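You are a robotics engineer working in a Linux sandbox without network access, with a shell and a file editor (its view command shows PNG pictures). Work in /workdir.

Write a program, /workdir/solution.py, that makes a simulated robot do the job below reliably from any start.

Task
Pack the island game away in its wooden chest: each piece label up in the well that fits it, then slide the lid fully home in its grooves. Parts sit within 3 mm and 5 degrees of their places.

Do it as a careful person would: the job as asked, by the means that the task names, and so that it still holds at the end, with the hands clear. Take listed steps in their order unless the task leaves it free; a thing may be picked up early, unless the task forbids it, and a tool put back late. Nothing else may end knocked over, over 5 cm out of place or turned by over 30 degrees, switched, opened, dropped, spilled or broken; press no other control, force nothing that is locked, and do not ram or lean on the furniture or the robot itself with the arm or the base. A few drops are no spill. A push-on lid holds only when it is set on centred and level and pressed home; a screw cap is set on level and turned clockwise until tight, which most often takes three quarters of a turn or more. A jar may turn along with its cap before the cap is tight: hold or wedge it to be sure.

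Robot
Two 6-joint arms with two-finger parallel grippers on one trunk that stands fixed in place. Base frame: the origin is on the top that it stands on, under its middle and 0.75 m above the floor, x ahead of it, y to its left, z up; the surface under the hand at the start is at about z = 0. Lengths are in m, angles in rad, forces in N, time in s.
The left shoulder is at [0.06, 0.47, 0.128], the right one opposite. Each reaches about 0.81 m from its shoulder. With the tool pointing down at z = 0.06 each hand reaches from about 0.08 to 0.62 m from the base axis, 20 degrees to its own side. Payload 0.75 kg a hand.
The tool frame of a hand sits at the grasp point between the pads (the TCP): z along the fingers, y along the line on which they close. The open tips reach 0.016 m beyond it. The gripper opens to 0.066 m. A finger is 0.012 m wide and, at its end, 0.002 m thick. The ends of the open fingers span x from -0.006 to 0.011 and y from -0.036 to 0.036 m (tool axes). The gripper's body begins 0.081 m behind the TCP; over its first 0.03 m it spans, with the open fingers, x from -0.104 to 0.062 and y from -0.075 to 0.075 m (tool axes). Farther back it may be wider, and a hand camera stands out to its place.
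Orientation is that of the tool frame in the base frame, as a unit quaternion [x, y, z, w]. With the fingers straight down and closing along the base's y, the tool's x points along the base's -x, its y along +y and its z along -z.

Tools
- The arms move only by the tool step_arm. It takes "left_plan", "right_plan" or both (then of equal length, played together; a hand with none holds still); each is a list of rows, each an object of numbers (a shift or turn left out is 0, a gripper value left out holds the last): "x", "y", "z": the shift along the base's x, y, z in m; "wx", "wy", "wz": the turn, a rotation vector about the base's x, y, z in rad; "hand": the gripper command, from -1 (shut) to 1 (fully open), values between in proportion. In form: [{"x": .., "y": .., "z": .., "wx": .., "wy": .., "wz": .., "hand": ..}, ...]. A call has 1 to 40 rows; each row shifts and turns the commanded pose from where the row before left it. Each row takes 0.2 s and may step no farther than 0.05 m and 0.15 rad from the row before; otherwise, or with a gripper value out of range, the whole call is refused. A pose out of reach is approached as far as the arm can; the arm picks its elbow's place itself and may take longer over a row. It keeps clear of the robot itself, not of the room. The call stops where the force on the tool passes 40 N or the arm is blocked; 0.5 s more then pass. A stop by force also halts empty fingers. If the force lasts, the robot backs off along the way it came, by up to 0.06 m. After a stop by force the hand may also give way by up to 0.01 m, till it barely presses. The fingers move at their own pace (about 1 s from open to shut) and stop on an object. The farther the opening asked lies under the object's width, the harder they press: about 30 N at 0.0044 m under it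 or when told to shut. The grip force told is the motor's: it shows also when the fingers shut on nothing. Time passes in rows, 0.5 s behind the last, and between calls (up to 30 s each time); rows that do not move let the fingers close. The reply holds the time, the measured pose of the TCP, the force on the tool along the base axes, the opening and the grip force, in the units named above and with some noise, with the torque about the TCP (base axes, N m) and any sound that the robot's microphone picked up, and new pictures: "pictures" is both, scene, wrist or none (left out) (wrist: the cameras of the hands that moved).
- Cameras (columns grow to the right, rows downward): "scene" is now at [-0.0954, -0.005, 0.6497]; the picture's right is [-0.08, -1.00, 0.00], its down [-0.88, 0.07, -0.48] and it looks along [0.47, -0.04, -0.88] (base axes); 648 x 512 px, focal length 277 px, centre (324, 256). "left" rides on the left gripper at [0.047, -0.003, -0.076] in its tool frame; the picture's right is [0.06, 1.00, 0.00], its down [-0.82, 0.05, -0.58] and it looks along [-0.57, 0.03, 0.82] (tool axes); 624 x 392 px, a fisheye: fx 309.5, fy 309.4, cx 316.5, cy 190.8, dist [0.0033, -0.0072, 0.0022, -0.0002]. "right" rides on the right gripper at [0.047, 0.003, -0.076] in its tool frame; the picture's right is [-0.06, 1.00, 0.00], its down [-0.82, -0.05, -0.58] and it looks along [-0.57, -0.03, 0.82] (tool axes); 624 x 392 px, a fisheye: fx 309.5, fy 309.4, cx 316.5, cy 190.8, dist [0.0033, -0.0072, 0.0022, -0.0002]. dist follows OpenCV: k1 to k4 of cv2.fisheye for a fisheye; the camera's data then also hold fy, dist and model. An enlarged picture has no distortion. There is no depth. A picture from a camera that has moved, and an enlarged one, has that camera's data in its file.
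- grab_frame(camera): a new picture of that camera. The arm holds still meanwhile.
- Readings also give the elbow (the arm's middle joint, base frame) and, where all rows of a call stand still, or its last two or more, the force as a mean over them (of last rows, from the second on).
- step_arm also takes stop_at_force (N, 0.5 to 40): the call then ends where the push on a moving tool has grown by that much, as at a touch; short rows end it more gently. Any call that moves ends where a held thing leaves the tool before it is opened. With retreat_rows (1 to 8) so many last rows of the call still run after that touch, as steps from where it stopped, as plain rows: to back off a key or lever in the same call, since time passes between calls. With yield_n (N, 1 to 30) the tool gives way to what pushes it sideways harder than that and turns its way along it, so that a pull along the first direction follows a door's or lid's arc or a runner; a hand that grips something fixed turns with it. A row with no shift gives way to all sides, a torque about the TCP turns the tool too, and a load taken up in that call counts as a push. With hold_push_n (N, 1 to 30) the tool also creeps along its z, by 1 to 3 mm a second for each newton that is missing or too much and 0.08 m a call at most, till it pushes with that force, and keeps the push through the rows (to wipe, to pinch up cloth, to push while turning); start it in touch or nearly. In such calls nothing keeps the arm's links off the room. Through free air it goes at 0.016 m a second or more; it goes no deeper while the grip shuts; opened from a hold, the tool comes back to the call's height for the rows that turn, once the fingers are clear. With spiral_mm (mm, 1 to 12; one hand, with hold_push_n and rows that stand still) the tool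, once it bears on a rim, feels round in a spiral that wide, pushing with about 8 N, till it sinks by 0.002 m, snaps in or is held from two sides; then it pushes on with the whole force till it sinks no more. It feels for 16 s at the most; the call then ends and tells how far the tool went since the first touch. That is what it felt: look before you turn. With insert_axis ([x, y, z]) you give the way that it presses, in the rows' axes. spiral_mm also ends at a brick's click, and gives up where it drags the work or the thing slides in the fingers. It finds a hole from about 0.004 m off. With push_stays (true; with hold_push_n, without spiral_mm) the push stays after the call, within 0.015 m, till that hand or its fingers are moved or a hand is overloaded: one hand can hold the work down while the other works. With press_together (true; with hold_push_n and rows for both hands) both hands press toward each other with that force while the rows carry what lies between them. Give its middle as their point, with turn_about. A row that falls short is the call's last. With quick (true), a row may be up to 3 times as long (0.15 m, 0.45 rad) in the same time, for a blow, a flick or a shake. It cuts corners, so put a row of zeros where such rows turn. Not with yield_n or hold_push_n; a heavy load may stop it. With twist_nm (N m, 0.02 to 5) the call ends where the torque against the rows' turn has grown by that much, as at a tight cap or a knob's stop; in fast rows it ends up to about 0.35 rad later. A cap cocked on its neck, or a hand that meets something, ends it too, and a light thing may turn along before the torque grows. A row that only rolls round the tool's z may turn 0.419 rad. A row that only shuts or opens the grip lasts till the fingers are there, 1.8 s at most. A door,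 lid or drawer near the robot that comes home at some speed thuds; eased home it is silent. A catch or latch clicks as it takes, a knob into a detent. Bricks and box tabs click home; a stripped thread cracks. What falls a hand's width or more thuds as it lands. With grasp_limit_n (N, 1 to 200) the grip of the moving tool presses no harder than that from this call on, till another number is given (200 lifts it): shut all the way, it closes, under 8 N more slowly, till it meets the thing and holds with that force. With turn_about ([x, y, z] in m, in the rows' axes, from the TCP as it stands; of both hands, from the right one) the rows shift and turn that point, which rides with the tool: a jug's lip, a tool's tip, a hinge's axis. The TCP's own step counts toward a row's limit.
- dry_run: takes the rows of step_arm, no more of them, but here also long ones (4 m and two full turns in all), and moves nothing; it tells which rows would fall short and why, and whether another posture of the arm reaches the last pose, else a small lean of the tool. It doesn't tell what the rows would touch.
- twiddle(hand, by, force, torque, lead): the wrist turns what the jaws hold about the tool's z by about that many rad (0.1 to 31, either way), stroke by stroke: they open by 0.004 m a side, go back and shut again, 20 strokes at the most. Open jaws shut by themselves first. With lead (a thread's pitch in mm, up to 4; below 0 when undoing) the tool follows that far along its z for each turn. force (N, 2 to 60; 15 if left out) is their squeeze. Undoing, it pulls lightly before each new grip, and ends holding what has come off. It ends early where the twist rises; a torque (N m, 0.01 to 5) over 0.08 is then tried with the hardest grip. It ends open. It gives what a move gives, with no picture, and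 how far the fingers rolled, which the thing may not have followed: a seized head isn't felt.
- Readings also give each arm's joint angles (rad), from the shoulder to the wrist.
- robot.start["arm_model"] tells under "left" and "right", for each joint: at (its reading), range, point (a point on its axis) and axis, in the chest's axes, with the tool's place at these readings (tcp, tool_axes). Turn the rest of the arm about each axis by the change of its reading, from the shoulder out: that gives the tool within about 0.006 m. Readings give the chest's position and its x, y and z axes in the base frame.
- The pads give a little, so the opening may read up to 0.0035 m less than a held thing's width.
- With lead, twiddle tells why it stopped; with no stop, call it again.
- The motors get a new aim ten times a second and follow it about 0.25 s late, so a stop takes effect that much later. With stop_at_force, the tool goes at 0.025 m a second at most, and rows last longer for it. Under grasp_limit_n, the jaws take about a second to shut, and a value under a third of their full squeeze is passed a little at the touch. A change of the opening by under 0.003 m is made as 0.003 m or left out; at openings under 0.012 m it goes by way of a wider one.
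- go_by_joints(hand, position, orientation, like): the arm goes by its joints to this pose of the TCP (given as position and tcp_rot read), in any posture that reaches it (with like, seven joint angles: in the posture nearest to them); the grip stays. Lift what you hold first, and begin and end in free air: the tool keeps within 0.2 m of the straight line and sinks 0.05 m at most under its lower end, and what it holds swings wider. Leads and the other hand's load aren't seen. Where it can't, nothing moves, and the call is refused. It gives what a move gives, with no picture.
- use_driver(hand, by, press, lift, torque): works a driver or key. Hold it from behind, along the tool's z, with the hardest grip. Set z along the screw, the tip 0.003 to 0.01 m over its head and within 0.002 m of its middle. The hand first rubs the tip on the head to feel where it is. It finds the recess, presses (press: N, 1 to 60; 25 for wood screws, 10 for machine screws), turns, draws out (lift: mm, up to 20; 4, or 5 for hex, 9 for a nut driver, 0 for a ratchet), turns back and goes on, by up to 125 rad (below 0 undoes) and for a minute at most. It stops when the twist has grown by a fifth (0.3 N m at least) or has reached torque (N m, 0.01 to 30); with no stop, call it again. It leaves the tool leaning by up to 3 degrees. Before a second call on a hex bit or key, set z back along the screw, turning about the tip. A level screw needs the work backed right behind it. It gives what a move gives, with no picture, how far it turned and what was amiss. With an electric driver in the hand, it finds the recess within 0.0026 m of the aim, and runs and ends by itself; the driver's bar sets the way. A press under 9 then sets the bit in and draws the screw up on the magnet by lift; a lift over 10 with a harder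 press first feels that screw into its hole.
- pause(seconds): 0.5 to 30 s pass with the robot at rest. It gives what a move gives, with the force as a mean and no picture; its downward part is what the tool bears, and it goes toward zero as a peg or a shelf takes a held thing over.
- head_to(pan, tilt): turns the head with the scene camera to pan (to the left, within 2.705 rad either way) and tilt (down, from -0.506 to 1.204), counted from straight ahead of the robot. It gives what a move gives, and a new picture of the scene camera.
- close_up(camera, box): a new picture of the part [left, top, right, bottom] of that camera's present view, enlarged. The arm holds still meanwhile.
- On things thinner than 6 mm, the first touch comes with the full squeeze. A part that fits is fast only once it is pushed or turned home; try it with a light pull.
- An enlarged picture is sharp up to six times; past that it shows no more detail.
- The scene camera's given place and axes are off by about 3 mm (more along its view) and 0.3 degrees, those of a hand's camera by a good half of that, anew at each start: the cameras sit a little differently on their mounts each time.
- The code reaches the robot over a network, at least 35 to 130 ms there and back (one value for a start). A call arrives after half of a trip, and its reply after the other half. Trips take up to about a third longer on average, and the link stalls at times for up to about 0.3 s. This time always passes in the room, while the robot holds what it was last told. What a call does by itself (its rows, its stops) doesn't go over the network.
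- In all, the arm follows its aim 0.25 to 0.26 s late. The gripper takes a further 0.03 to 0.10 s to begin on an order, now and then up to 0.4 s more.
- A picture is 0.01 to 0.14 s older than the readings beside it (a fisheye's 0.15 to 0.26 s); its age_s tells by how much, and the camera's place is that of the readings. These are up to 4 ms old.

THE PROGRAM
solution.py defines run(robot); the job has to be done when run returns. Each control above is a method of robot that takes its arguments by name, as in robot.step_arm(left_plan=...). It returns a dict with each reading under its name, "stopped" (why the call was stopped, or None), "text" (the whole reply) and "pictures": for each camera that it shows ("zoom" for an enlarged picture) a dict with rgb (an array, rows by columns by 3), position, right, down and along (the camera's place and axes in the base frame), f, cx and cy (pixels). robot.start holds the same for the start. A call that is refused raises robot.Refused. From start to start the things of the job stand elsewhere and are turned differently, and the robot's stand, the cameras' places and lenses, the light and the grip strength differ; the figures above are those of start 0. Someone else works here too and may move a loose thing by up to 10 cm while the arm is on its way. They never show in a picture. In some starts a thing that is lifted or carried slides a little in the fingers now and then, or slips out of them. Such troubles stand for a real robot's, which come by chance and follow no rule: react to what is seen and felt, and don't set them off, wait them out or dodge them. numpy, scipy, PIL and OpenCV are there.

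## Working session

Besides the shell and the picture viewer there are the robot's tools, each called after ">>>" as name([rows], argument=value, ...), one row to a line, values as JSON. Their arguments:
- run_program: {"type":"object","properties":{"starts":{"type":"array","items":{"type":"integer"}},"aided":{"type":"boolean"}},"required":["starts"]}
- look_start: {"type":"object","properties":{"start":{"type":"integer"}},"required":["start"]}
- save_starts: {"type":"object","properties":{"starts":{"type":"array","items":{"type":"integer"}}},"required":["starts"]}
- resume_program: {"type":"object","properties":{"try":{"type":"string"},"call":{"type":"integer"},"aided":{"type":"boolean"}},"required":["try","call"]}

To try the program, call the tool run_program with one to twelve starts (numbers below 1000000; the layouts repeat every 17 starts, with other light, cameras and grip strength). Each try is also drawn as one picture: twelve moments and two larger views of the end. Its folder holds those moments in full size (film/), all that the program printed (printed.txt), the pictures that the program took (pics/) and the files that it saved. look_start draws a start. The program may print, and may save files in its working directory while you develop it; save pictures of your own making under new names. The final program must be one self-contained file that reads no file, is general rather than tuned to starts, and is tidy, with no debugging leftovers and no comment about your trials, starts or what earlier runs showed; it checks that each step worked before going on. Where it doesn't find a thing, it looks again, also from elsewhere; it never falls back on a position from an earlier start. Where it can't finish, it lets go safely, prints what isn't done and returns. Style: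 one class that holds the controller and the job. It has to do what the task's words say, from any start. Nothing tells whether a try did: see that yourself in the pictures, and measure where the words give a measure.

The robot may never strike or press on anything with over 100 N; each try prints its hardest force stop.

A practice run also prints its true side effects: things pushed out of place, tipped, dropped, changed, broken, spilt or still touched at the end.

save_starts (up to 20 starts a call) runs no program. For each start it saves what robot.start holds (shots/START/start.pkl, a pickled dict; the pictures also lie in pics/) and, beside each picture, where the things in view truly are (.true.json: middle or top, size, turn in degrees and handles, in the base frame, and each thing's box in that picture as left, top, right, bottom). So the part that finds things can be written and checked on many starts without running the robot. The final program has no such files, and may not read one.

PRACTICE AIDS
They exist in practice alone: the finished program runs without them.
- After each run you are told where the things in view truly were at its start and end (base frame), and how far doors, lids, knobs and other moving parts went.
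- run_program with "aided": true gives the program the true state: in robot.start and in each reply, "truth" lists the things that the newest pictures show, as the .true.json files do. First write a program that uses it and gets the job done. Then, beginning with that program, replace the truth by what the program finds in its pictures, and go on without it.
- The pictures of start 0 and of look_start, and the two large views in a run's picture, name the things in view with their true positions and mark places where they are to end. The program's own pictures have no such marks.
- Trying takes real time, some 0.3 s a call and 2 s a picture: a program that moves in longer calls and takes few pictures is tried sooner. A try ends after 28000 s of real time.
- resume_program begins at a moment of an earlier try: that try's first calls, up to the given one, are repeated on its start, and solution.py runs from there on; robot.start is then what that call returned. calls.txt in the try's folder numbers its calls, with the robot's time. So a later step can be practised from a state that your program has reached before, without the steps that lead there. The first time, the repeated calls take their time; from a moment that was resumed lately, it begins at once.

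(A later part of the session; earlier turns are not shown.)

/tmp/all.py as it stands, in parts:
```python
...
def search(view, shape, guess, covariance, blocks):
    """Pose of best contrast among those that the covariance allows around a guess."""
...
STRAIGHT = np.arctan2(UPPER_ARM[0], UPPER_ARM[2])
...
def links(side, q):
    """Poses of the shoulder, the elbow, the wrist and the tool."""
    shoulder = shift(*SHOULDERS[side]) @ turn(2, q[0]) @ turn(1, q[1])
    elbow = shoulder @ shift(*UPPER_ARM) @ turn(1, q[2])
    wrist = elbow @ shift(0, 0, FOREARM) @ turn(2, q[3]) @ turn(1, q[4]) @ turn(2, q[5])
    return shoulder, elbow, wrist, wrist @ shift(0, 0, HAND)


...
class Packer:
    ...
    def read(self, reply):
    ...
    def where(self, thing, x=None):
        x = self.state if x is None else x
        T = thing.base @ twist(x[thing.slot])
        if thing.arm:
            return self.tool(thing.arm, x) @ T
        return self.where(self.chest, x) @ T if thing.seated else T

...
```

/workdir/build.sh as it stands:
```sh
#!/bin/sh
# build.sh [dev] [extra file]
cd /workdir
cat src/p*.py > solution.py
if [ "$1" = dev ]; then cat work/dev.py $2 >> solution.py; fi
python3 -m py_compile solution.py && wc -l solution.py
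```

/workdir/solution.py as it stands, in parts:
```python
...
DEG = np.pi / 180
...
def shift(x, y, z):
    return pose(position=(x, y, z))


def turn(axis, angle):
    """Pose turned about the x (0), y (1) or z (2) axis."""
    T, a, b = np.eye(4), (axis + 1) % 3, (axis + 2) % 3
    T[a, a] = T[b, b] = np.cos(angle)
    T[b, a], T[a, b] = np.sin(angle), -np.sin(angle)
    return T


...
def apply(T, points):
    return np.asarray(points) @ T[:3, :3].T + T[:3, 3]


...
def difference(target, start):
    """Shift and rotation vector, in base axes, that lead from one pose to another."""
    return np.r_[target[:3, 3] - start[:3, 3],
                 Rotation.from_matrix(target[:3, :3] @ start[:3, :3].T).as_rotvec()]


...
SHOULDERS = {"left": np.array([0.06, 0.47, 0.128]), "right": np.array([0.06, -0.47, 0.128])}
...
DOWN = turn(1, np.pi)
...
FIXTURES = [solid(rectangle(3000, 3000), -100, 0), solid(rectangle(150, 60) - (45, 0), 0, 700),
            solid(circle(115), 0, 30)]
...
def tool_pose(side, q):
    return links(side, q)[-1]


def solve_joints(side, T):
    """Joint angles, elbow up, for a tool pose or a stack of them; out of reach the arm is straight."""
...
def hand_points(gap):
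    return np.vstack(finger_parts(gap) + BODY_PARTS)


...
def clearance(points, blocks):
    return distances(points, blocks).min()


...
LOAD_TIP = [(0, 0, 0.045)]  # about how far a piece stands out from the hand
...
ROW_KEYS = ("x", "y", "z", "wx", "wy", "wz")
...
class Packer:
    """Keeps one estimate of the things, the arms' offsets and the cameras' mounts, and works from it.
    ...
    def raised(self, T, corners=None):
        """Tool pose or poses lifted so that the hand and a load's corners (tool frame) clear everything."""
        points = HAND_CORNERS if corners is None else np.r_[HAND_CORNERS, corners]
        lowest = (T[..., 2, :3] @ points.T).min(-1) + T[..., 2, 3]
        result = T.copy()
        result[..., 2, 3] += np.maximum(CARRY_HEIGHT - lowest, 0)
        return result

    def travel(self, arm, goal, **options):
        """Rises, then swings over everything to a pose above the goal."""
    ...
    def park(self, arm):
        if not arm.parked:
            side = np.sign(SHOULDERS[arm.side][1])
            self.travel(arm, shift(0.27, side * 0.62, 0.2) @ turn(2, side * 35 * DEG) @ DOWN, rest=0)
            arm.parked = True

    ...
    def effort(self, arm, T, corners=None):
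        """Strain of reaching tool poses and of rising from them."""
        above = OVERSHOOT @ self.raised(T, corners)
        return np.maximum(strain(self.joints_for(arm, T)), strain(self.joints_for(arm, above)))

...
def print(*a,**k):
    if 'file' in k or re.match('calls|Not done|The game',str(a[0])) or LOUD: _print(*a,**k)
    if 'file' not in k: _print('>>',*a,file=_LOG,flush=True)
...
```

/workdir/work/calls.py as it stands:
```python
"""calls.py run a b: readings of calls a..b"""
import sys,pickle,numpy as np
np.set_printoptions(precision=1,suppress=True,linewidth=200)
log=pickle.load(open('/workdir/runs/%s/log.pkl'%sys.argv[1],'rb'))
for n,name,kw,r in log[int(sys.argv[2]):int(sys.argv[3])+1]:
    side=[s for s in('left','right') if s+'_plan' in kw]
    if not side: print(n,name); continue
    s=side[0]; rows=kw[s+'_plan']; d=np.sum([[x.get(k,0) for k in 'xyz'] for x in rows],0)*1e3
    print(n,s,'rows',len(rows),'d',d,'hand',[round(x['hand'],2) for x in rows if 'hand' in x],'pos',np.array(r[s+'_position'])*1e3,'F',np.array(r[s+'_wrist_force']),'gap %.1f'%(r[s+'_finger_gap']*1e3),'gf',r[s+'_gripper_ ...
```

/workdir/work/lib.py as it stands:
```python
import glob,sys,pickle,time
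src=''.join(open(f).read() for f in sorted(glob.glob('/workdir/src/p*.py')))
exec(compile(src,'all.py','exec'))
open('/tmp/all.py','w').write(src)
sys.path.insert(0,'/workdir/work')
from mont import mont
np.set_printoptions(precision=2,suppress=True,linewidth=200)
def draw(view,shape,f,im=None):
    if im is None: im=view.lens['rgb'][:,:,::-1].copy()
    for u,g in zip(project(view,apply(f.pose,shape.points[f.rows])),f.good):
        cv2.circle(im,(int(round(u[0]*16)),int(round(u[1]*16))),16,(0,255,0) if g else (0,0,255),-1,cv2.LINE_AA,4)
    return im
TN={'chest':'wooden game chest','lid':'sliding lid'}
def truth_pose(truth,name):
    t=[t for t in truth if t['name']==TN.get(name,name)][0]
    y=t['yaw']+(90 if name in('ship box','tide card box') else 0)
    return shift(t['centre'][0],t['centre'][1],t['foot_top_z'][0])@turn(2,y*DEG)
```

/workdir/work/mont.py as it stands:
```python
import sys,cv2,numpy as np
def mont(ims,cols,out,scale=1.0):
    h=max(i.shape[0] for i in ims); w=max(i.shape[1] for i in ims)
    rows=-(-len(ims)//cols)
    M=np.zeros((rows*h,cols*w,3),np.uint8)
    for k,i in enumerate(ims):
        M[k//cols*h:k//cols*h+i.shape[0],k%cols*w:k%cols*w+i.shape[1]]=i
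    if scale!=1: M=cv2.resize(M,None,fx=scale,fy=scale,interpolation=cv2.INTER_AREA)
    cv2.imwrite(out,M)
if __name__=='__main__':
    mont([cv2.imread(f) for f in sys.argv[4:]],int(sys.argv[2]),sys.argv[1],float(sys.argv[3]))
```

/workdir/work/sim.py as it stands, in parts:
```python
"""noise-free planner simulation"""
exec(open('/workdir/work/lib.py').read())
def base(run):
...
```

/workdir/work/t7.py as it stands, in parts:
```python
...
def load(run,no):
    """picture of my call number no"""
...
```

```bash
cd /workdir && awk '/SABOTAGE map/{f=1} f{print} /PICK pawn/{if(f)exit}' runs/021_start4/dev.txt | grep -v "chest  OK" | grep -v "see .* map tile box  OK.*surp [0-9] " | cut -c1-190 | head -50; ls runs/021_start4/v2[0-9][0-9].jpg | tr '\n' ' ' | sed 's/runs\/021_start4\///g'
```

```text
>> SABOTAGE map tile box
#214 t841 IDENTIFY map tile box 4 True vs truth [-3.1  2.2  0.4] tilt 47 est tilt 47
#214 t841 PICK map tile box right lean 24 roll 43 w 40/40/46 cost 66.3 onward 28.2 q [ 0.7  0.7  1.4  1.   1.1 -0.9]
#219 t870   see right map tile box  OK sup 0.88 con 0.67 n51 surp 76 inn [ 0.4  3.7 -0.7] [ 0.1 -0.  -0.2] vs truth [-3.5  3.5  0.3] tilt 47
#220 t871   see right map tile box  OK sup 0.91 con 0.67 n51 surp 63 inn [ 1.6  2.2 -0.6] [0.2 0.  0.1] vs truth [-3.8  3.3  0.1] tilt 47
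#221 t873   see right map tile box  OK sup 0.91 con 0.67 n51 surp 41 inn [ 1.1  1.9 -0.5] [ 0.2 -0.   0.1] vs truth [-3.7  4.1  0. ] tilt 47
>> #222 STOPPED stopped in row 4 (right hand): the force on the tool passed its limit at 48 N (the readings are from after the stop); the commanded pose is now the measured one
>> stopped in row 4 (right hand): the force on the tool passed its limit at 48 N (the readings are from after the stop); the commanded pose is now the measured one
#225 t884 PICK map tile box left lean 37 roll -43 w 40/40/46 cost 63.8 onward 28.2 q [-0.6  0.8  1.2 -1.2  1.4  1.2]
#227 t894   see left map tile box  OK sup 0.89 con 0.40 n42 surp 13 inn [-0.5 -1.4  0.8] [ 0.2  0.1 -0.3] vs truth [-6.5 -1.2  0.1] tilt 47
#228 t896   see left map tile box  OK sup 0.89 con 0.39 n41 surp 335 inn [ 2.4 -4.   0. ] [-0.2  0.2 -0.4] vs truth [-6.2 -1.2  0.1] tilt 47
#229 t897   see left map tile box  OK sup 0.88 con 0.36 n36 surp 145 inn [ 1.6 -2.9  0.1] [-0.   0.  -0.4] vs truth [-5.6 -1.1  0. ] tilt 47
#230 t898   see left map tile box  OK sup 0.86 con 0.35 n31 surp 87 inn [ 1.1 -3.1  0. ] [-0.   0.1 -0.4] vs truth [-6.5 -1.2  0. ] tilt 47
#231 t900   see left map tile box  OK sup 0.82 con 0.33 n29 surp 102 inn [3.4 1.9 0.2] [-0.1 -0.1  0.1] vs truth [-4.3  2.5 -0.1] tilt 47
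>> #233 STOPPED stopped in row 5 (left hand): the force on the tool passed its limit at 42 N (the readings are from after the stop); the commanded pose is now the measured one
>> stopped in row 5 (left hand): the force on the tool passed its limit at 42 N (the readings are from after the stop); the commanded pose is now the measured one
#236 t913 PICK map tile box right lean 24 roll 43 w 40/40/46 cost 66.4 onward 28.2 q [ 0.7  0.7  1.4  1.   1.1 -0.9]
#238 t922   see right map tile box  OK sup 0.89 con 0.68 n51 surp 10 inn [0.4 1.9 0.3] [-0.   0.1  0.2] vs truth [-3.7  2.8 -0.1] tilt 47
#239 t924   see right map tile box  OK sup 0.89 con 0.68 n51 surp 35 inn [ 0.9  2.3 -0.4] [ 0.  -0.   0.3] vs truth [-3.8  3.8 -0.2] tilt 47
#240 t925   see right map tile box  OK sup 0.89 con 0.68 n48 surp 64 inn [ 1.3  3.2 -0.1] [-0.1 -0.   0.2] vs truth [-4.5  4.  -0.3] tilt 47
#241 t926   see right map tile box  OK sup 0.87 con 0.68 n41 surp 95 inn [ 2.1  3.6 -0.2] [0.1 0.1 0.4] vs truth [-4.4  4.6 -0.4] tilt 47
#242 t928   see right map tile box  OK sup 0.84 con 0.67 n32 surp 47 inn [1.9 2.7 0.1] [0.1 0.1 0.2] vs truth [-4.6  4.3 -0.4] tilt 47
#243 t929   see right map tile box  OK sup 0.84 con 0.67 n27 surp 58 inn [1.8 4.2 0. ] [0.  0.  0.3] vs truth [-3.9  4.6 -0.6] tilt 47
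>> #244 STOPPED stopped in row 4 (right hand): the force on the tool passed its limit at 48 N (the readings are from after the stop); the commanded pose is now the measured one
>> stopped in row 4 (right hand): the force on the tool passed its limit at 48 N (the readings are from after the stop); the commanded pose is now the measured one
#247 t941 PICK map tile box left lean -37 roll 43 w 40/40/46 cost 65.3 onward 28.3 q [-0.6  0.9  1.2 -1.2  1.5 -2. ]
#254 t957   see left map tile box  OK sup 0.77 con 0.64 n34 surp 133 inn [ 1.  -1.5 -0.1] [-0.   0.1 -0.1] vs truth [-5.9  2.7 -0.6] tilt 47
>> #255 STOPPED stopped in row 6 (left hand): the force on the tool passed its limit at 43 N (the readings are from after the stop); the commanded pose is now the measured one
>> stopped in row 6 (left hand): the force on the tool passed its limit at 43 N (the readings are from after the stop); the commanded pose is now the measured one
#257 t962 PICK map tile box left lean 37 roll -43 w 40/40/46 cost 62.2 onward 28.2 q [-0.6  0.9  1.1 -1.2  1.5  1.1]
#261 t975   see left map tile box  OK sup 0.79 con 0.33 n23 surp 51 inn [ 1.2 -1.1 -0. ] [-0.   0.1 -0.6] vs truth [-5.7  2.5 -0.6] tilt 47
#262 t976   see left map tile box  OK sup 0.81 con 0.31 n22 surp 115 inn [ 2.5 -1.7 -0. ] [ 0.   0.1 -0.6] vs truth [-5.3  2.6 -0.6] tilt 47
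#263 t978   see left map tile box  OK sup 0.81 con 0.33 n27 surp 36 inn [-2.1 -6.7 -0.7] [-0.2  0.2  0.1] vs truth [-8.3 -1.7 -0.6] tilt 47
#264 t979   see left map tile box  OK sup 0.79 con 0.30 n24 surp 50 inn [ 1.1 -1.2 -0.3] [-0.   0.  -0.1] vs truth [-7.9 -1.4 -0.7] tilt 47
>> #265 STOPPED stopped in row 6 (left hand): the force on the tool passed its limit at 44 N (the readings are from after the stop); the commanded pose is now the measured one
>> stopped in row 6 (left hand): the force on the tool passed its limit at 44 N (the readings are from after the stop); the commanded pose is now the measured one
#267 t984 PICK map tile box left lean 18 roll -16 w 40/51/66 cost 25.6 onward 47.2 q [-0.8  0.8  1.  -0.5  1.3  0.8]
>> missed the map tile box
#279 t1026 IDENTIFY map tile box 4 True vs truth [-2.8  2.2  0.2] tilt 47 est tilt 47
#279 t1026 PICK map tile box left lean 37 roll -43 w 40/40/46 cost 67.0 onward 28.2 q [-0.6  0.9  1.1 -1.2  1.5  1.1]
#281 t1050   see left map tile box  OK sup 0.85 con 0.40 n43 surp 44 inn [ 0.6 -2.4  0.8] [ 0.2 -0.1 -0.4] vs truth [-3.8 -0.1  0.1] tilt 47
#282 t1052   see left map tile box  OK sup 0.85 con 0.39 n43 surp 264 inn [ 2.2 -3.7  0. ] [-0.1  0.2 -0.7] vs truth [-3.6 -0.8  0. ] tilt 47
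#283 t1053   see left map tile box  OK sup 0.87 con 0.39 n42 surp 107 inn [ 1.7 -2.  -0.1] [-0.1  0.1 -0.3] vs truth [-3.9  0.3 -0. ] tilt 47
#284 t1054   see left map tile box  OK sup 0.86 con 0.35 n37 surp 118 inn [ 1.6 -3.  -0. ] [-0.   0.  -0.6] vs truth [-3.3  0.4 -0.1] tilt 47
#285 t1056   see left map tile box  OK sup 0.86 con 0.33 n32 surp 114 inn [ 1.9 -3.4 -0.1] [-0.   0.  -0.4] vs truth [-3.4  0.1 -0.2] tilt 47
#286 t1058   see left map tile box  OK sup 0.78 con 0.30 n27 surp 43 inn [ 0.1 -2.7 -0.1] [ 0.  0. -0.] vs truth [-4.4 -0.7 -0.3] tilt 47
>> #287 STOPPED stopped in row 6 (left hand): the force on the tool passed its limit at 42 N (the readings are from after the stop); the commanded pose is now the measured one
>> stopped in row 6 (left hand): the force on the tool passed its limit at 42 N (the readings are from after the stop); the commanded pose is now the measured one
#290 t1070 PICK map tile box right lean 18 roll 43 w 40/40/46 cost 69.3 onward 28.2 q [ 0.7  0.8  1.1  0.8  1.3 -0.7]
>> missed the map tile box
v214.jpg v215.jpg v216.jpg v217.jpg v218.jpg v219.jpg v220.jpg v221.jpg v226.jpg v227.jpg v228.jpg v229.jpg v230.jpg v231.jpg v232.jpg v237.jpg v238.jpg v239.jpg v240.jpg v241.jpg v242.jpg v243.jpg v248.jpg v249.jpg v250.jpg v251.jpg v252.jpg v253.jpg v254.jpg v258.jpg v259.jpg v260.jpg v261.jpg v262.jpg v263.jpg v264.jpg v268.jpg v269.jpg v279.jpg v280.jpg v281.jpg v282.jpg v283.jpg v284.jpg v285.jpg v286.jpg v291.jpg v292.jpg v293.jpg v294.jpg v295.jpg v296.jpg v297.jpg 
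```

```bash
cd /workdir && python3 work/mont.py /tmp/m.png 3 0.75 runs/021_start4/v214.jpg runs/021_start4/v215.jpg runs/021_start4/v219.jpg runs/021_start4/v221.jpg runs/021_start4/v227.jpg runs/021_start4/v231.jpg; python3 work/calls.py 021_start4 215 223 | cut -c1-150
```

```text
215 right rows 32 d [ 102.8  623.5 -109.2] hand [0.39] pos [373.2  -3.5 103.5] F [0.6 0.5 1.2] gap 47.3 gf 0.0 
216 right rows 4 d [  0.7   1.1 -27.9] hand [] pos [372.5  -0.7  85.1] F [-1.  -5.3  8.3] gap 46.5 gf 0.1 
217 right rows 2 d [ 1.9 -1.1 -7.4] hand [] pos [373.4  -0.5  84.5] F [-3.4 -6.2 15. ] gap 45.8 gf 0.0 
218 right rows 2 d [ 1.4 -1.1 -6.8] hand [] pos [373.6  -0.4  84.3] F [-6.4 -8.3 17.2] gap 45.2 gf 0.0 
219 right rows 2 d [ 1.3 -1.1 -6.6] hand [] pos [374.6   0.3  84.2] F [-10.7 -11.2  20.5] gap 44.7 gf 0.1 
220 right rows 2 d [ 0.8  1.2 -6.9] hand [] pos [376.3   2.8  84. ] F [-12.1 -12.   23.5] gap 44.5 gf 0.0 
221 right rows 2 d [ 0.7  1.  -7.2] hand [] pos [377.5   4.2  83.5] F [-10.3 -11.9  25.9] gap 43.7 gf 0.1 
222 right rows 7 d [-23.5   7.8 -34.6] hand [] pos [378.    7.3  84. ] F [-2.1 -1.7 -0.3] gap 42.4 gf 0.1 stopped in row 4 (right hand): the force on 
223 right rows 4 d [0. 0. 0.] hand [] pos [377.4   6.2  83.5] F [-1.6 -1.9  0.1] gap 42.4 gf 0.0 
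```

View /tmp/m.png

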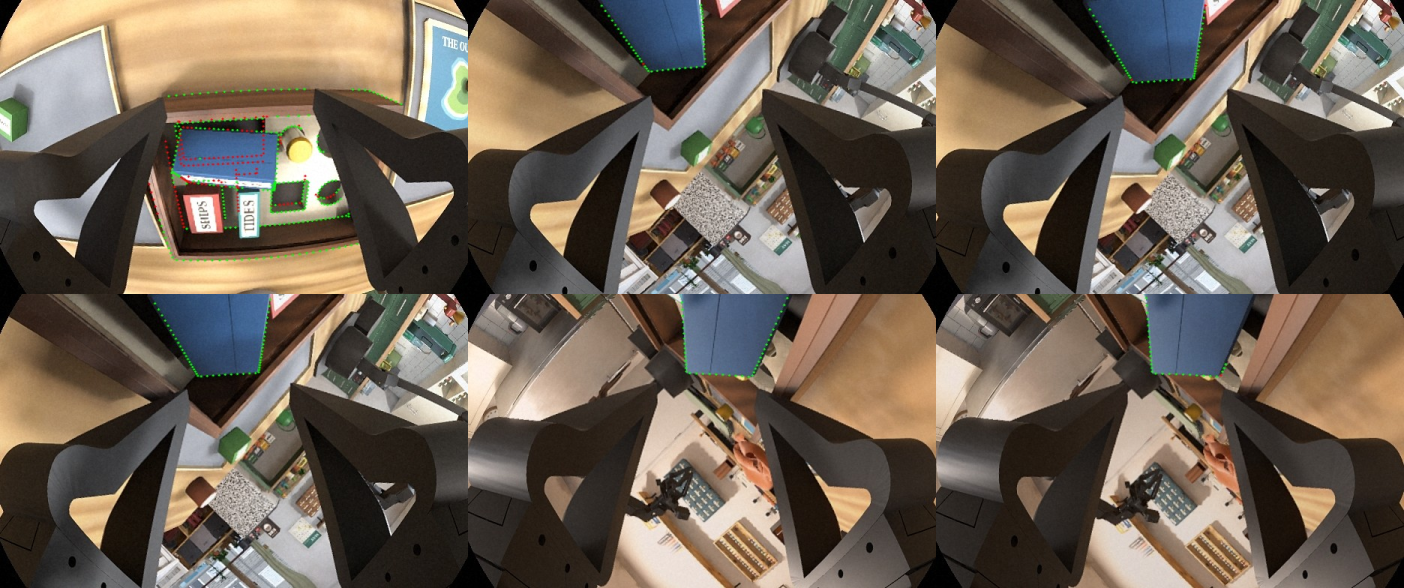

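```bash
cd /workdir && cat > work/probe_self.py <<'EOF'
import pickle
def run(robot):
    p=Packer(robot); rng=np.random.default_rng(int(abs(robot.start['left_wrist_force'][0])*1e3+abs(robot.start['right_wrist_force'][2])*77)); out=[]
    for arm in p.arms: p.park(arm)
    for arm in p.arms:
        s=np.sign(SHOULDERS[arm.side][1])
        p.travel(arm,shift(0.3,s*0.3,0.2)@DOWN)
        n=0
        while n<350:
            if rng.random()<0.5: a=rng.uniform(-2.2,0.3); r=rng.uniform(0.13,0.28); x,y=0.06+r*np.cos(a),s*(0.47+r*np.sin(a))
            else: x,y=rng.uniform(0.0,0.22),s*rng.uniform(-0.3,0.25)
            T=shift(x,y,rng.uniform(0.02,0.06))@turn(2,rng.uniform(0,6.28))@DOWN@turn(1,rng.choice([0,0,0,20,40,50,-20,-40,-50])*DEG)
            if p.effort(arm,T,LOAD_TIP)==np.inf: continue
            if clearance(apply(T,hand_points(0.05)),[f.planes for f in FIXTURES])<-0.002: continue
            n+=1
            a=arm.joints; top=solve_joints(arm.side,p.raised(T,LOAD_TIP)); b=solve_joints(arm.side,T)
            via=top.copy(); via[0]=np.clip(via[0],-1.3,1.3)
            path=list(np.linspace(a,via,16))+list(np.linspace(via,top,9))[1:]+list(np.linspace(top,b,9))[1:]
            P=[tool_pose(arm.side,q) for q in path]
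            rows=[dict(zip(ROW_KEYS,difference(B,A).tolist())) for A,B in zip(P,P[1:])]
            try:
                r=robot.dry_run(**{arm.side+'_plan':rows}); out.append((arm.side,T,r['text']))
            except robot.Refused as e: out.append((arm.side,T,'REFUSED '+str(e)))
        p.park(arm)
    pickle.dump(out,open('probe.pkl','wb')); print(len(out))
EOF
cat src/p*.py work/probe_self.py > solution.py && python3 -m py_compile solution.py
```

```text
(no output)
```

>>> run_program(starts=[0], aided=true)

```text
start 0: the program ran to its end; ended at 105 s after 706 calls; force stops 0; side effects: none; picture: runs/022_start0/film.png
truly, at the start (base frame, m): wooden game chest middle [0.325, -0.043, 0.032], turned -91.0 degrees; map tile box middle [0.572, 0.059, 0.02], turned -177.0 degrees; dice cup middle [0.159, 0.19, 0.022], turned 34.0 degrees; sand timer middle [0.007, -0.151, 0.022], turned -1.0 degrees; ship box middle [0.343, 0.315, 0.023], turned 171.0 degrees; tide card box middle [0.552, 0.335, 0.022], turned -167.0 degrees; pawn box middle [0.254, 0.191, 0.022], turned -111.0 degrees; coin tin middle [0.252, -0.354, 0.021], turned 16.0 degrees; sliding lid middle [0.413, -0.346, 0.017], turned -70.0 degrees; parts tray middle [0.34, 0.245, 0.006], turned -90.0 degrees; parts tray middle [0.368, -0.363, 0.006], turned -70.0 degrees
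truly, at the end (base frame, m): wooden game chest middle [0.325, -0.043, 0.032], turned -91.0 degrees; map tile box middle [0.572, 0.059, 0.02], turned -177.0 degrees; dice cup middle [0.159, 0.19, 0.022], turned 34.0 degrees; sand timer middle [0.007, -0.151, 0.022], turned -1.0 degrees; ship box middle [0.343, 0.315, 0.023], turned 171.0 degrees; tide card box middle [0.552, 0.335, 0.022], turned -167.0 degrees; pawn box middle [0.254, 0.191, 0.022], turned -111.0 degrees; coin tin middle [0.252, -0.354, 0.021], turned 16.0 degrees; sliding lid middle [0.413, -0.346, 0.017], turned -70.0 degrees; orange walking shorts middle [0.397, -0.712, 0.028], its own corners (two of the hem, then the upper outer ends) [[0.434, -0.735, 0.001], [0.426, -0.641, 0.001], [0.44, -0.628, 0.044], [0.463, -0.754, 0.011]], the middle of its top edge [0.406, -0.629, 0.051], 22% lying open; folded shorts middle [0.122, -0.751, 0.024], turned -89.0 degrees; folded shorts middle [0.104, -0.765, 0.008], turned -91.0 degrees; parts tray middle [0.368, -0.363, 0.006], turned -70.0 degrees; parts tray middle [0.34, 0.245, 0.006], turned -90.0 degrees
700
```

```bash
cd /workdir && ./build.sh dev && cat > /tmp/d3.py <<'EOF'
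exec(open('/workdir/work/lib.py').read())
import re,collections
np.set_printoptions(precision=2,suppress=True,linewidth=200)
out=pickle.load(open('/workdir/runs/022_start0/probe.pkl','rb'))
c=collections.Counter(re.sub(r'[-\d.]+','N',t)[:200] for s,T,t in out)
for k,v in c.most_common(6): print(v,repr(k))
print(out[0][2][:600])
bad=[(s,T,t) for s,T,t in out if 'short' in t and 'body' in t]
print(len(bad)); print(bad[0][2][:700])
EOF
python3 /tmp/d3.py
```

```text
1659 solution.py
633 'every row is in reach'
15 "right hand would fall short: row N (row N: the arm would meet the robot's body; short by N m and N rad; no clear posture reaches the last pose from here; it does with the tool turned by [N, N, N] rad "
7 "left hand would fall short: row N, N, N, N (row N: the arm would meet the robot's body; short by N m and N rad; no clear posture reaches the last pose from here; it does with the tool turned by [N, N,"
7 "right hand would fall short: row N, N, N (row N: the arm would meet the robot's body; short by N m and N rad; no clear posture reaches the last pose from here; it does with the tool turned by [N, N, N"
6 "left hand would fall short: row N, N, N (row N: the arm would meet the robot's body; short by N m and N rad; no clear posture reaches the last pose from here; it does with the tool turned by [N, N, N]"
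5 "left hand would fall short: row N (row N: the arm would meet the robot's body; short by N m and N rad; no clear posture reaches the last pose from here; it does with the tool turned by [N, N, N] rad a"
every row is in reach
67
left hand would fall short: row 28, 29, 30, 31 (row 28: the arm would meet the robot's body; short by 0.006 m and 0.0 rad; no clear posture reaches the last pose from here; it does with the tool turned by [-0.157, 0.297, -0.401] rad about the base axes)
```

```bash
cd /workdir && cat > /tmp/d3.py <<'EOF'
exec(open('/workdir/work/lib.py').read())
import re,collections
np.set_printoptions(precision=2,suppress=True,linewidth=200)
out=pickle.load(open('/workdir/runs/022_start0/probe.pkl','rb'))
H=hand_points(0.05)
rows=[]
for s,T,t in out:
    bad='short' in t; first=int(re.search(r'row (\d+)',t).group(1)) if bad else 0
    q=solve_joints(s,T); fr=links(s,q); P=apply(T,H); sg=np.sign(SHOULDERS[s][1])
    rs=np.linalg.norm(P[:,:2]-SHOULDERS[s][:2],axis=1)
    shoulder=np.min(np.where(P[:,2]<0.2,rs,1))
    mast=clearance(P,[FIXTURES[1].planes])
    arm=np.vstack([np.linspace(a[:3,3],b[:3,3],12) for a,b in zip(fr,fr[1:])])
    mastarm=clearance(arm,[FIXTURES[1].planes])
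    rows.append((bad,first,shoulder,mast,mastarm,-sg*q[0],q[2]-STRAIGHT,q[4],np.linalg.norm(T[:2,3]-SHOULDERS[s][:2]),T[0,3],sg*T[1,3],clearance(P,[FIXTURES[2].planes])))
R=np.array(rows)
near=R[:,8]<0.29
print('near shoulder: hand radius bins')
for lo in np.arange(0.07,0.16,0.01):
    m=near&(R[:,2]>=lo)&(R[:,2]<lo+0.01); print('%.2f'%lo,m.sum(),R[m,0].sum())
print('tcp radius')
for lo in np.arange(0.13,0.28,0.01):
    m=near&(R[:,8]>=lo)&(R[:,8]<lo+0.01); print('%.2f'%lo,m.sum(),R[m,0].sum(),end=' | ')
print('\nbend')
for lo in np.arange(2.0,2.8,0.1):
    m=near&(R[:,6]>=lo)&(R[:,6]<lo+0.1); print('%.2f'%lo,m.sum(),R[m,0].sum(),end=' | ')
print('\nmast bad'); print(R[~near&(R[:,0]>0)][:,1:])
m=~near&(R[:,0]==0); print('mast ok, smallest'); print(R[m][np.argsort(R[m][:,3])[:6]][:,1:]); print(R[m][np.argsort(R[m][:,4])[:6]][:,1:])
EOF
python3 /tmp/d3.py
```

```text
near shoulder: hand radius bins
0.07 22 16.0
0.08 33 25.0
0.09 41 15.0
0.10 40 7.0
0.11 33 2.0
0.12 29 0.0
0.13 32 0.0
0.14 42 0.0
0.15 30 0.0
tcp radius
0.13 11 6.0 | 0.14 10 6.0 | 0.15 17 12.0 | 0.16 26 15.0 | 0.17 43 14.0 | 0.18 33 6.0 | 0.19 32 4.0 | 0.20 34 1.0 | 0.21 36 0.0 | 0.22 33 0.0 | 0.23 44 1.0 | 0.24 29 0.0 | 0.25 37 0.0 | 0.26 46 0.0 | 0.27 53 0.0 | 0.28 13 0.0 | 
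bend
2.00 45 0.0 | 2.10 86 0.0 | 2.20 83 1.0 | 2.30 96 9.0 | 2.40 98 36.0 | 2.50 32 13.0 | 2.60 13 6.0 | 2.70 0 0.0 | 
mast bad
[[29.    0.46  0.    0.05  1.38  0.99  1.25  0.56  0.01 -0.09 -0.  ]
 [30.    0.38  0.01  0.03  1.34  1.16  1.63  0.43  0.06  0.04  0.  ]]
mast ok, smallest
[[ 0.    0.46 -0.    0.07  1.48  0.75  1.13  0.61  0.16 -0.13  0.08]
 [ 0.    0.45 -0.    0.05  1.53  0.93  1.33  0.53  0.08 -0.06  0.03]
 [ 0.    0.39 -0.    0.09  1.42  1.33  1.06  0.49  0.2   0.    0.07]
 [ 0.    0.29  0.    0.06  1.49  1.56  1.08  0.41  0.09  0.06  0.02]
 [ 0.    0.33  0.    0.06  1.5   1.67  0.96  0.39  0.09  0.08  0.02]
 [ 0.    0.42  0.    0.07  1.47  1.19  1.22  0.49  0.11 -0.01  0.02]]
[[ 0.    0.48  0.01  0.01  1.61  0.79  1.34  0.57  0.17 -0.09  0.01]
 [ 0.    0.3   0.01  0.04  1.54  1.58  1.27  0.37  0.12  0.11  0.05]
 [ 0.    0.45 -0.    0.05  1.53  0.93  1.33  0.53  0.08 -0.06  0.03]
 [ 0.    0.29  0.01  0.05  1.53  1.61  1.45  0.34  0.17  0.15  0.05]
 [ 0.    0.44  0.02  0.05  1.53  0.84  1.63  0.5   0.2  -0.01  0.03]
 [ 0.    0.5   0.03  0.05  1.53  0.83  0.92  0.64  0.19 -0.15  0.07]]
```

```bash
cd /workdir && cat > /tmp/d4.py <<'EOF'
import glob,re
for d in sorted(glob.glob('/workdir/runs/021_start*')):
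    if d.endswith('start1'): continue
    L=open(d+'/dev.txt').read().split('\n'); print(d[-10:])
    for i,l in enumerate(L):
        m=re.search(r'PICK (\w+) .*(left|right) lean (\S+) roll (\S+) w (\S+) cost (\S+) onward (\S+)',l)
        if m and float(m.group(6))>6:
            res=''
            for k in L[i+1:i+40]:
                if 'held gap' in k: res+=k.split('held')[1][:10]
                if k.startswith('>>') and 'STOPPED' not in k: res+=' '+k[3:50]; break
                if re.search('PICK|DONE',k): res+=' ok'; break
            print('  ',*m.groups(),'->',res)
EOF
python3 /tmp/d4.py; cat > /tmp/d5.py <<'EOF'
import glob,pickle,numpy as np
F=[]
for d in sorted(glob.glob('/workdir/runs/020_start*'))+sorted(glob.glob('/workdir/runs/018_start*')):
    log=pickle.load(open(d+'/log.pkl','rb'))
    for i,(n,name,kw,r) in enumerate(log):
        if 'grasp_limit_n' in kw:
            s='left' if 'left_plan' in kw else 'right'; f=np.array([log[j][3][s+'_wrist_force'] for j in range(i-3,i)])
            F.append((np.linalg.norm(f,axis=1).max(),np.linalg.norm(f[1]-f[0]),np.linalg.norm(f[2]-f[1])))
F=np.array(F); print(len(F),np.percentile(F,[50,90,99,100],axis=0).round(1))
EOF
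python3 /tmp/d5.py
```

```text
21_start12
   ship left 0 15 54/58/64 36.8 1.2 ->  gap 54.6  ok
   tide left 1 -44 21/21/27 65.4 5.3 ->  gap 20.5  ok
   map left 17 -17 44/49/55 63.4 1.5 ->  gap 40.0  the map tile box has turned in the fingers
   map left -8 -8 40/51/57 45.5 47.2 ->  missed the map tile box
   map left 16 -37 44/44/50 67.1 2.0 ->  stopped in row 2 (left hand): the force on the 
   map left 16 -37 44/44/50 70.9 2.0 ->  left hand out of reach, approached as far as th
   map right -16 -37 44/44/50 63.7 6.8 ->  stopped in row 2 (right hand): the force on the
   map left 24 -37 44/44/50 67.8 6.8 ->  stopped in row 2 (left hand): the force on the 
   map right 16 36 44/44/50 66.5 2.0 ->  stopped in row 2 (right hand): the force on the
   map right 16 22 44/48/64 17.2 1.6 ->  stopped in row 6 (right hand): the force on the
   dice right -8 -0 46/46/52 8.9 28.2 ->  gap 41.9  ok
   map left 16 -22 44/49/55 65.5 1.2 ->  missed the map tile box
1_start126
   tide left 40 0 62/62/66 17.2 5.3 ->  gap 61.2  ok
   map right 24 44 44/44/50 66.9 2.0 ->  missed the map tile box
   map left 20 26 40/46/52 17.0 28.2 ->  gap 41.3  the map tile box is not seen in the hand
   coin right -1 -2 34/34/40 15.8 5.3 ->  gap 33.1  ok
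21_start16
   ship left -0 -15 54/58/64 17.1 0.7 ->  gap 57.0  ok
021_start4
   ship left 10 17 54/54/60 54.1 7.3 ->  stopped in row 1 (left hand): the force on the 
   ship left 10 17 54/54/60 53.6 7.3 ->  gap 49.4  the ship box is not seen in the hand
   ship right 16 -10 54/59/65 49.8 7.3 ->  gap 56.7  ok
   map right 24 43 40/40/46 66.3 28.2 ->  stopped in row 4 (right hand): the force on the
   map left 37 -43 40/40/46 63.8 28.2 ->  stopped in row 5 (left hand): the force on the 
   map right 24 43 40/40/46 66.4 28.2 ->  stopped in row 4 (right hand): the force on the
   map left -37 43 40/40/46 65.3 28.3 ->  stopped in row 6 (left hand): the force on the 
   map left 37 -43 40/40/46 62.2 28.2 ->  stopped in row 6 (left hand): the force on the 
   map left 18 -16 40/51/66 25.6 47.2 ->  missed the map tile box
   map left 37 -43 40/40/46 67.0 28.2 ->  stopped in row 6 (left hand): the force on the 
   map right 18 43 40/40/46 69.3 28.2 ->  missed the map tile box
   dice right 0 -1 46/46/62 7.4 0.0 ->  gap 41.6  ok
   map left 37 -42 40/40/46 68.4 28.2 ->  left hand out of reach, approached as far as th
   map left 37 -42 40/40/46 66.6 28.2 ->  left hand out of reach, approached as far as th
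   map right 18 43 40/40/46 71.3 28.2 ->  stopped in row 6 (right hand): the force on the
   map right -18 -43 40/40/46 68.7 28.2 ->  stopped in row 4 (right hand): the force on the
   map right 18 43 40/40/46 70.5 28.2 ->  stopped in row 7 (right hand): the force on the
   map left 37 -43 40/40/46 70.0 28.2 ->  stopped in row 6 (left hand): the force on the 
   map right 25 42 40/40/46 69.0 28.2 ->  stopped in row 7 (right hand): the force on the
   map right -18 -42 40/40/46 70.6 28.2 ->  stopped in row 7 (right hand): the force on the
   map left -37 42 40/40/46 69.5 28.3 ->  stopped in row 5 (left hand): the force on the 
   map right 18 42 40/40/46 66.4 28.2 ->  missed the map tile box
021_start9
   ship right 5 -1 54/54/60 15.8 7.7 ->  gap 52.8  ok
   sand left 49 0 24/24/30 8.5 10.2 ->  gap 23.0  ok
   map left 31 -11 44/56/62 30.8 6.8 ->  the map tile box is not where it was
   map left 30 0 40/40/46 7.5 28.4 ->  gap 39.7  ok
164 [[2.4 1.2 1.3]
 [3.5 3.  3.4]
 [7.1 6.5 7.4]
 [7.4 8.7 8.6]]
```

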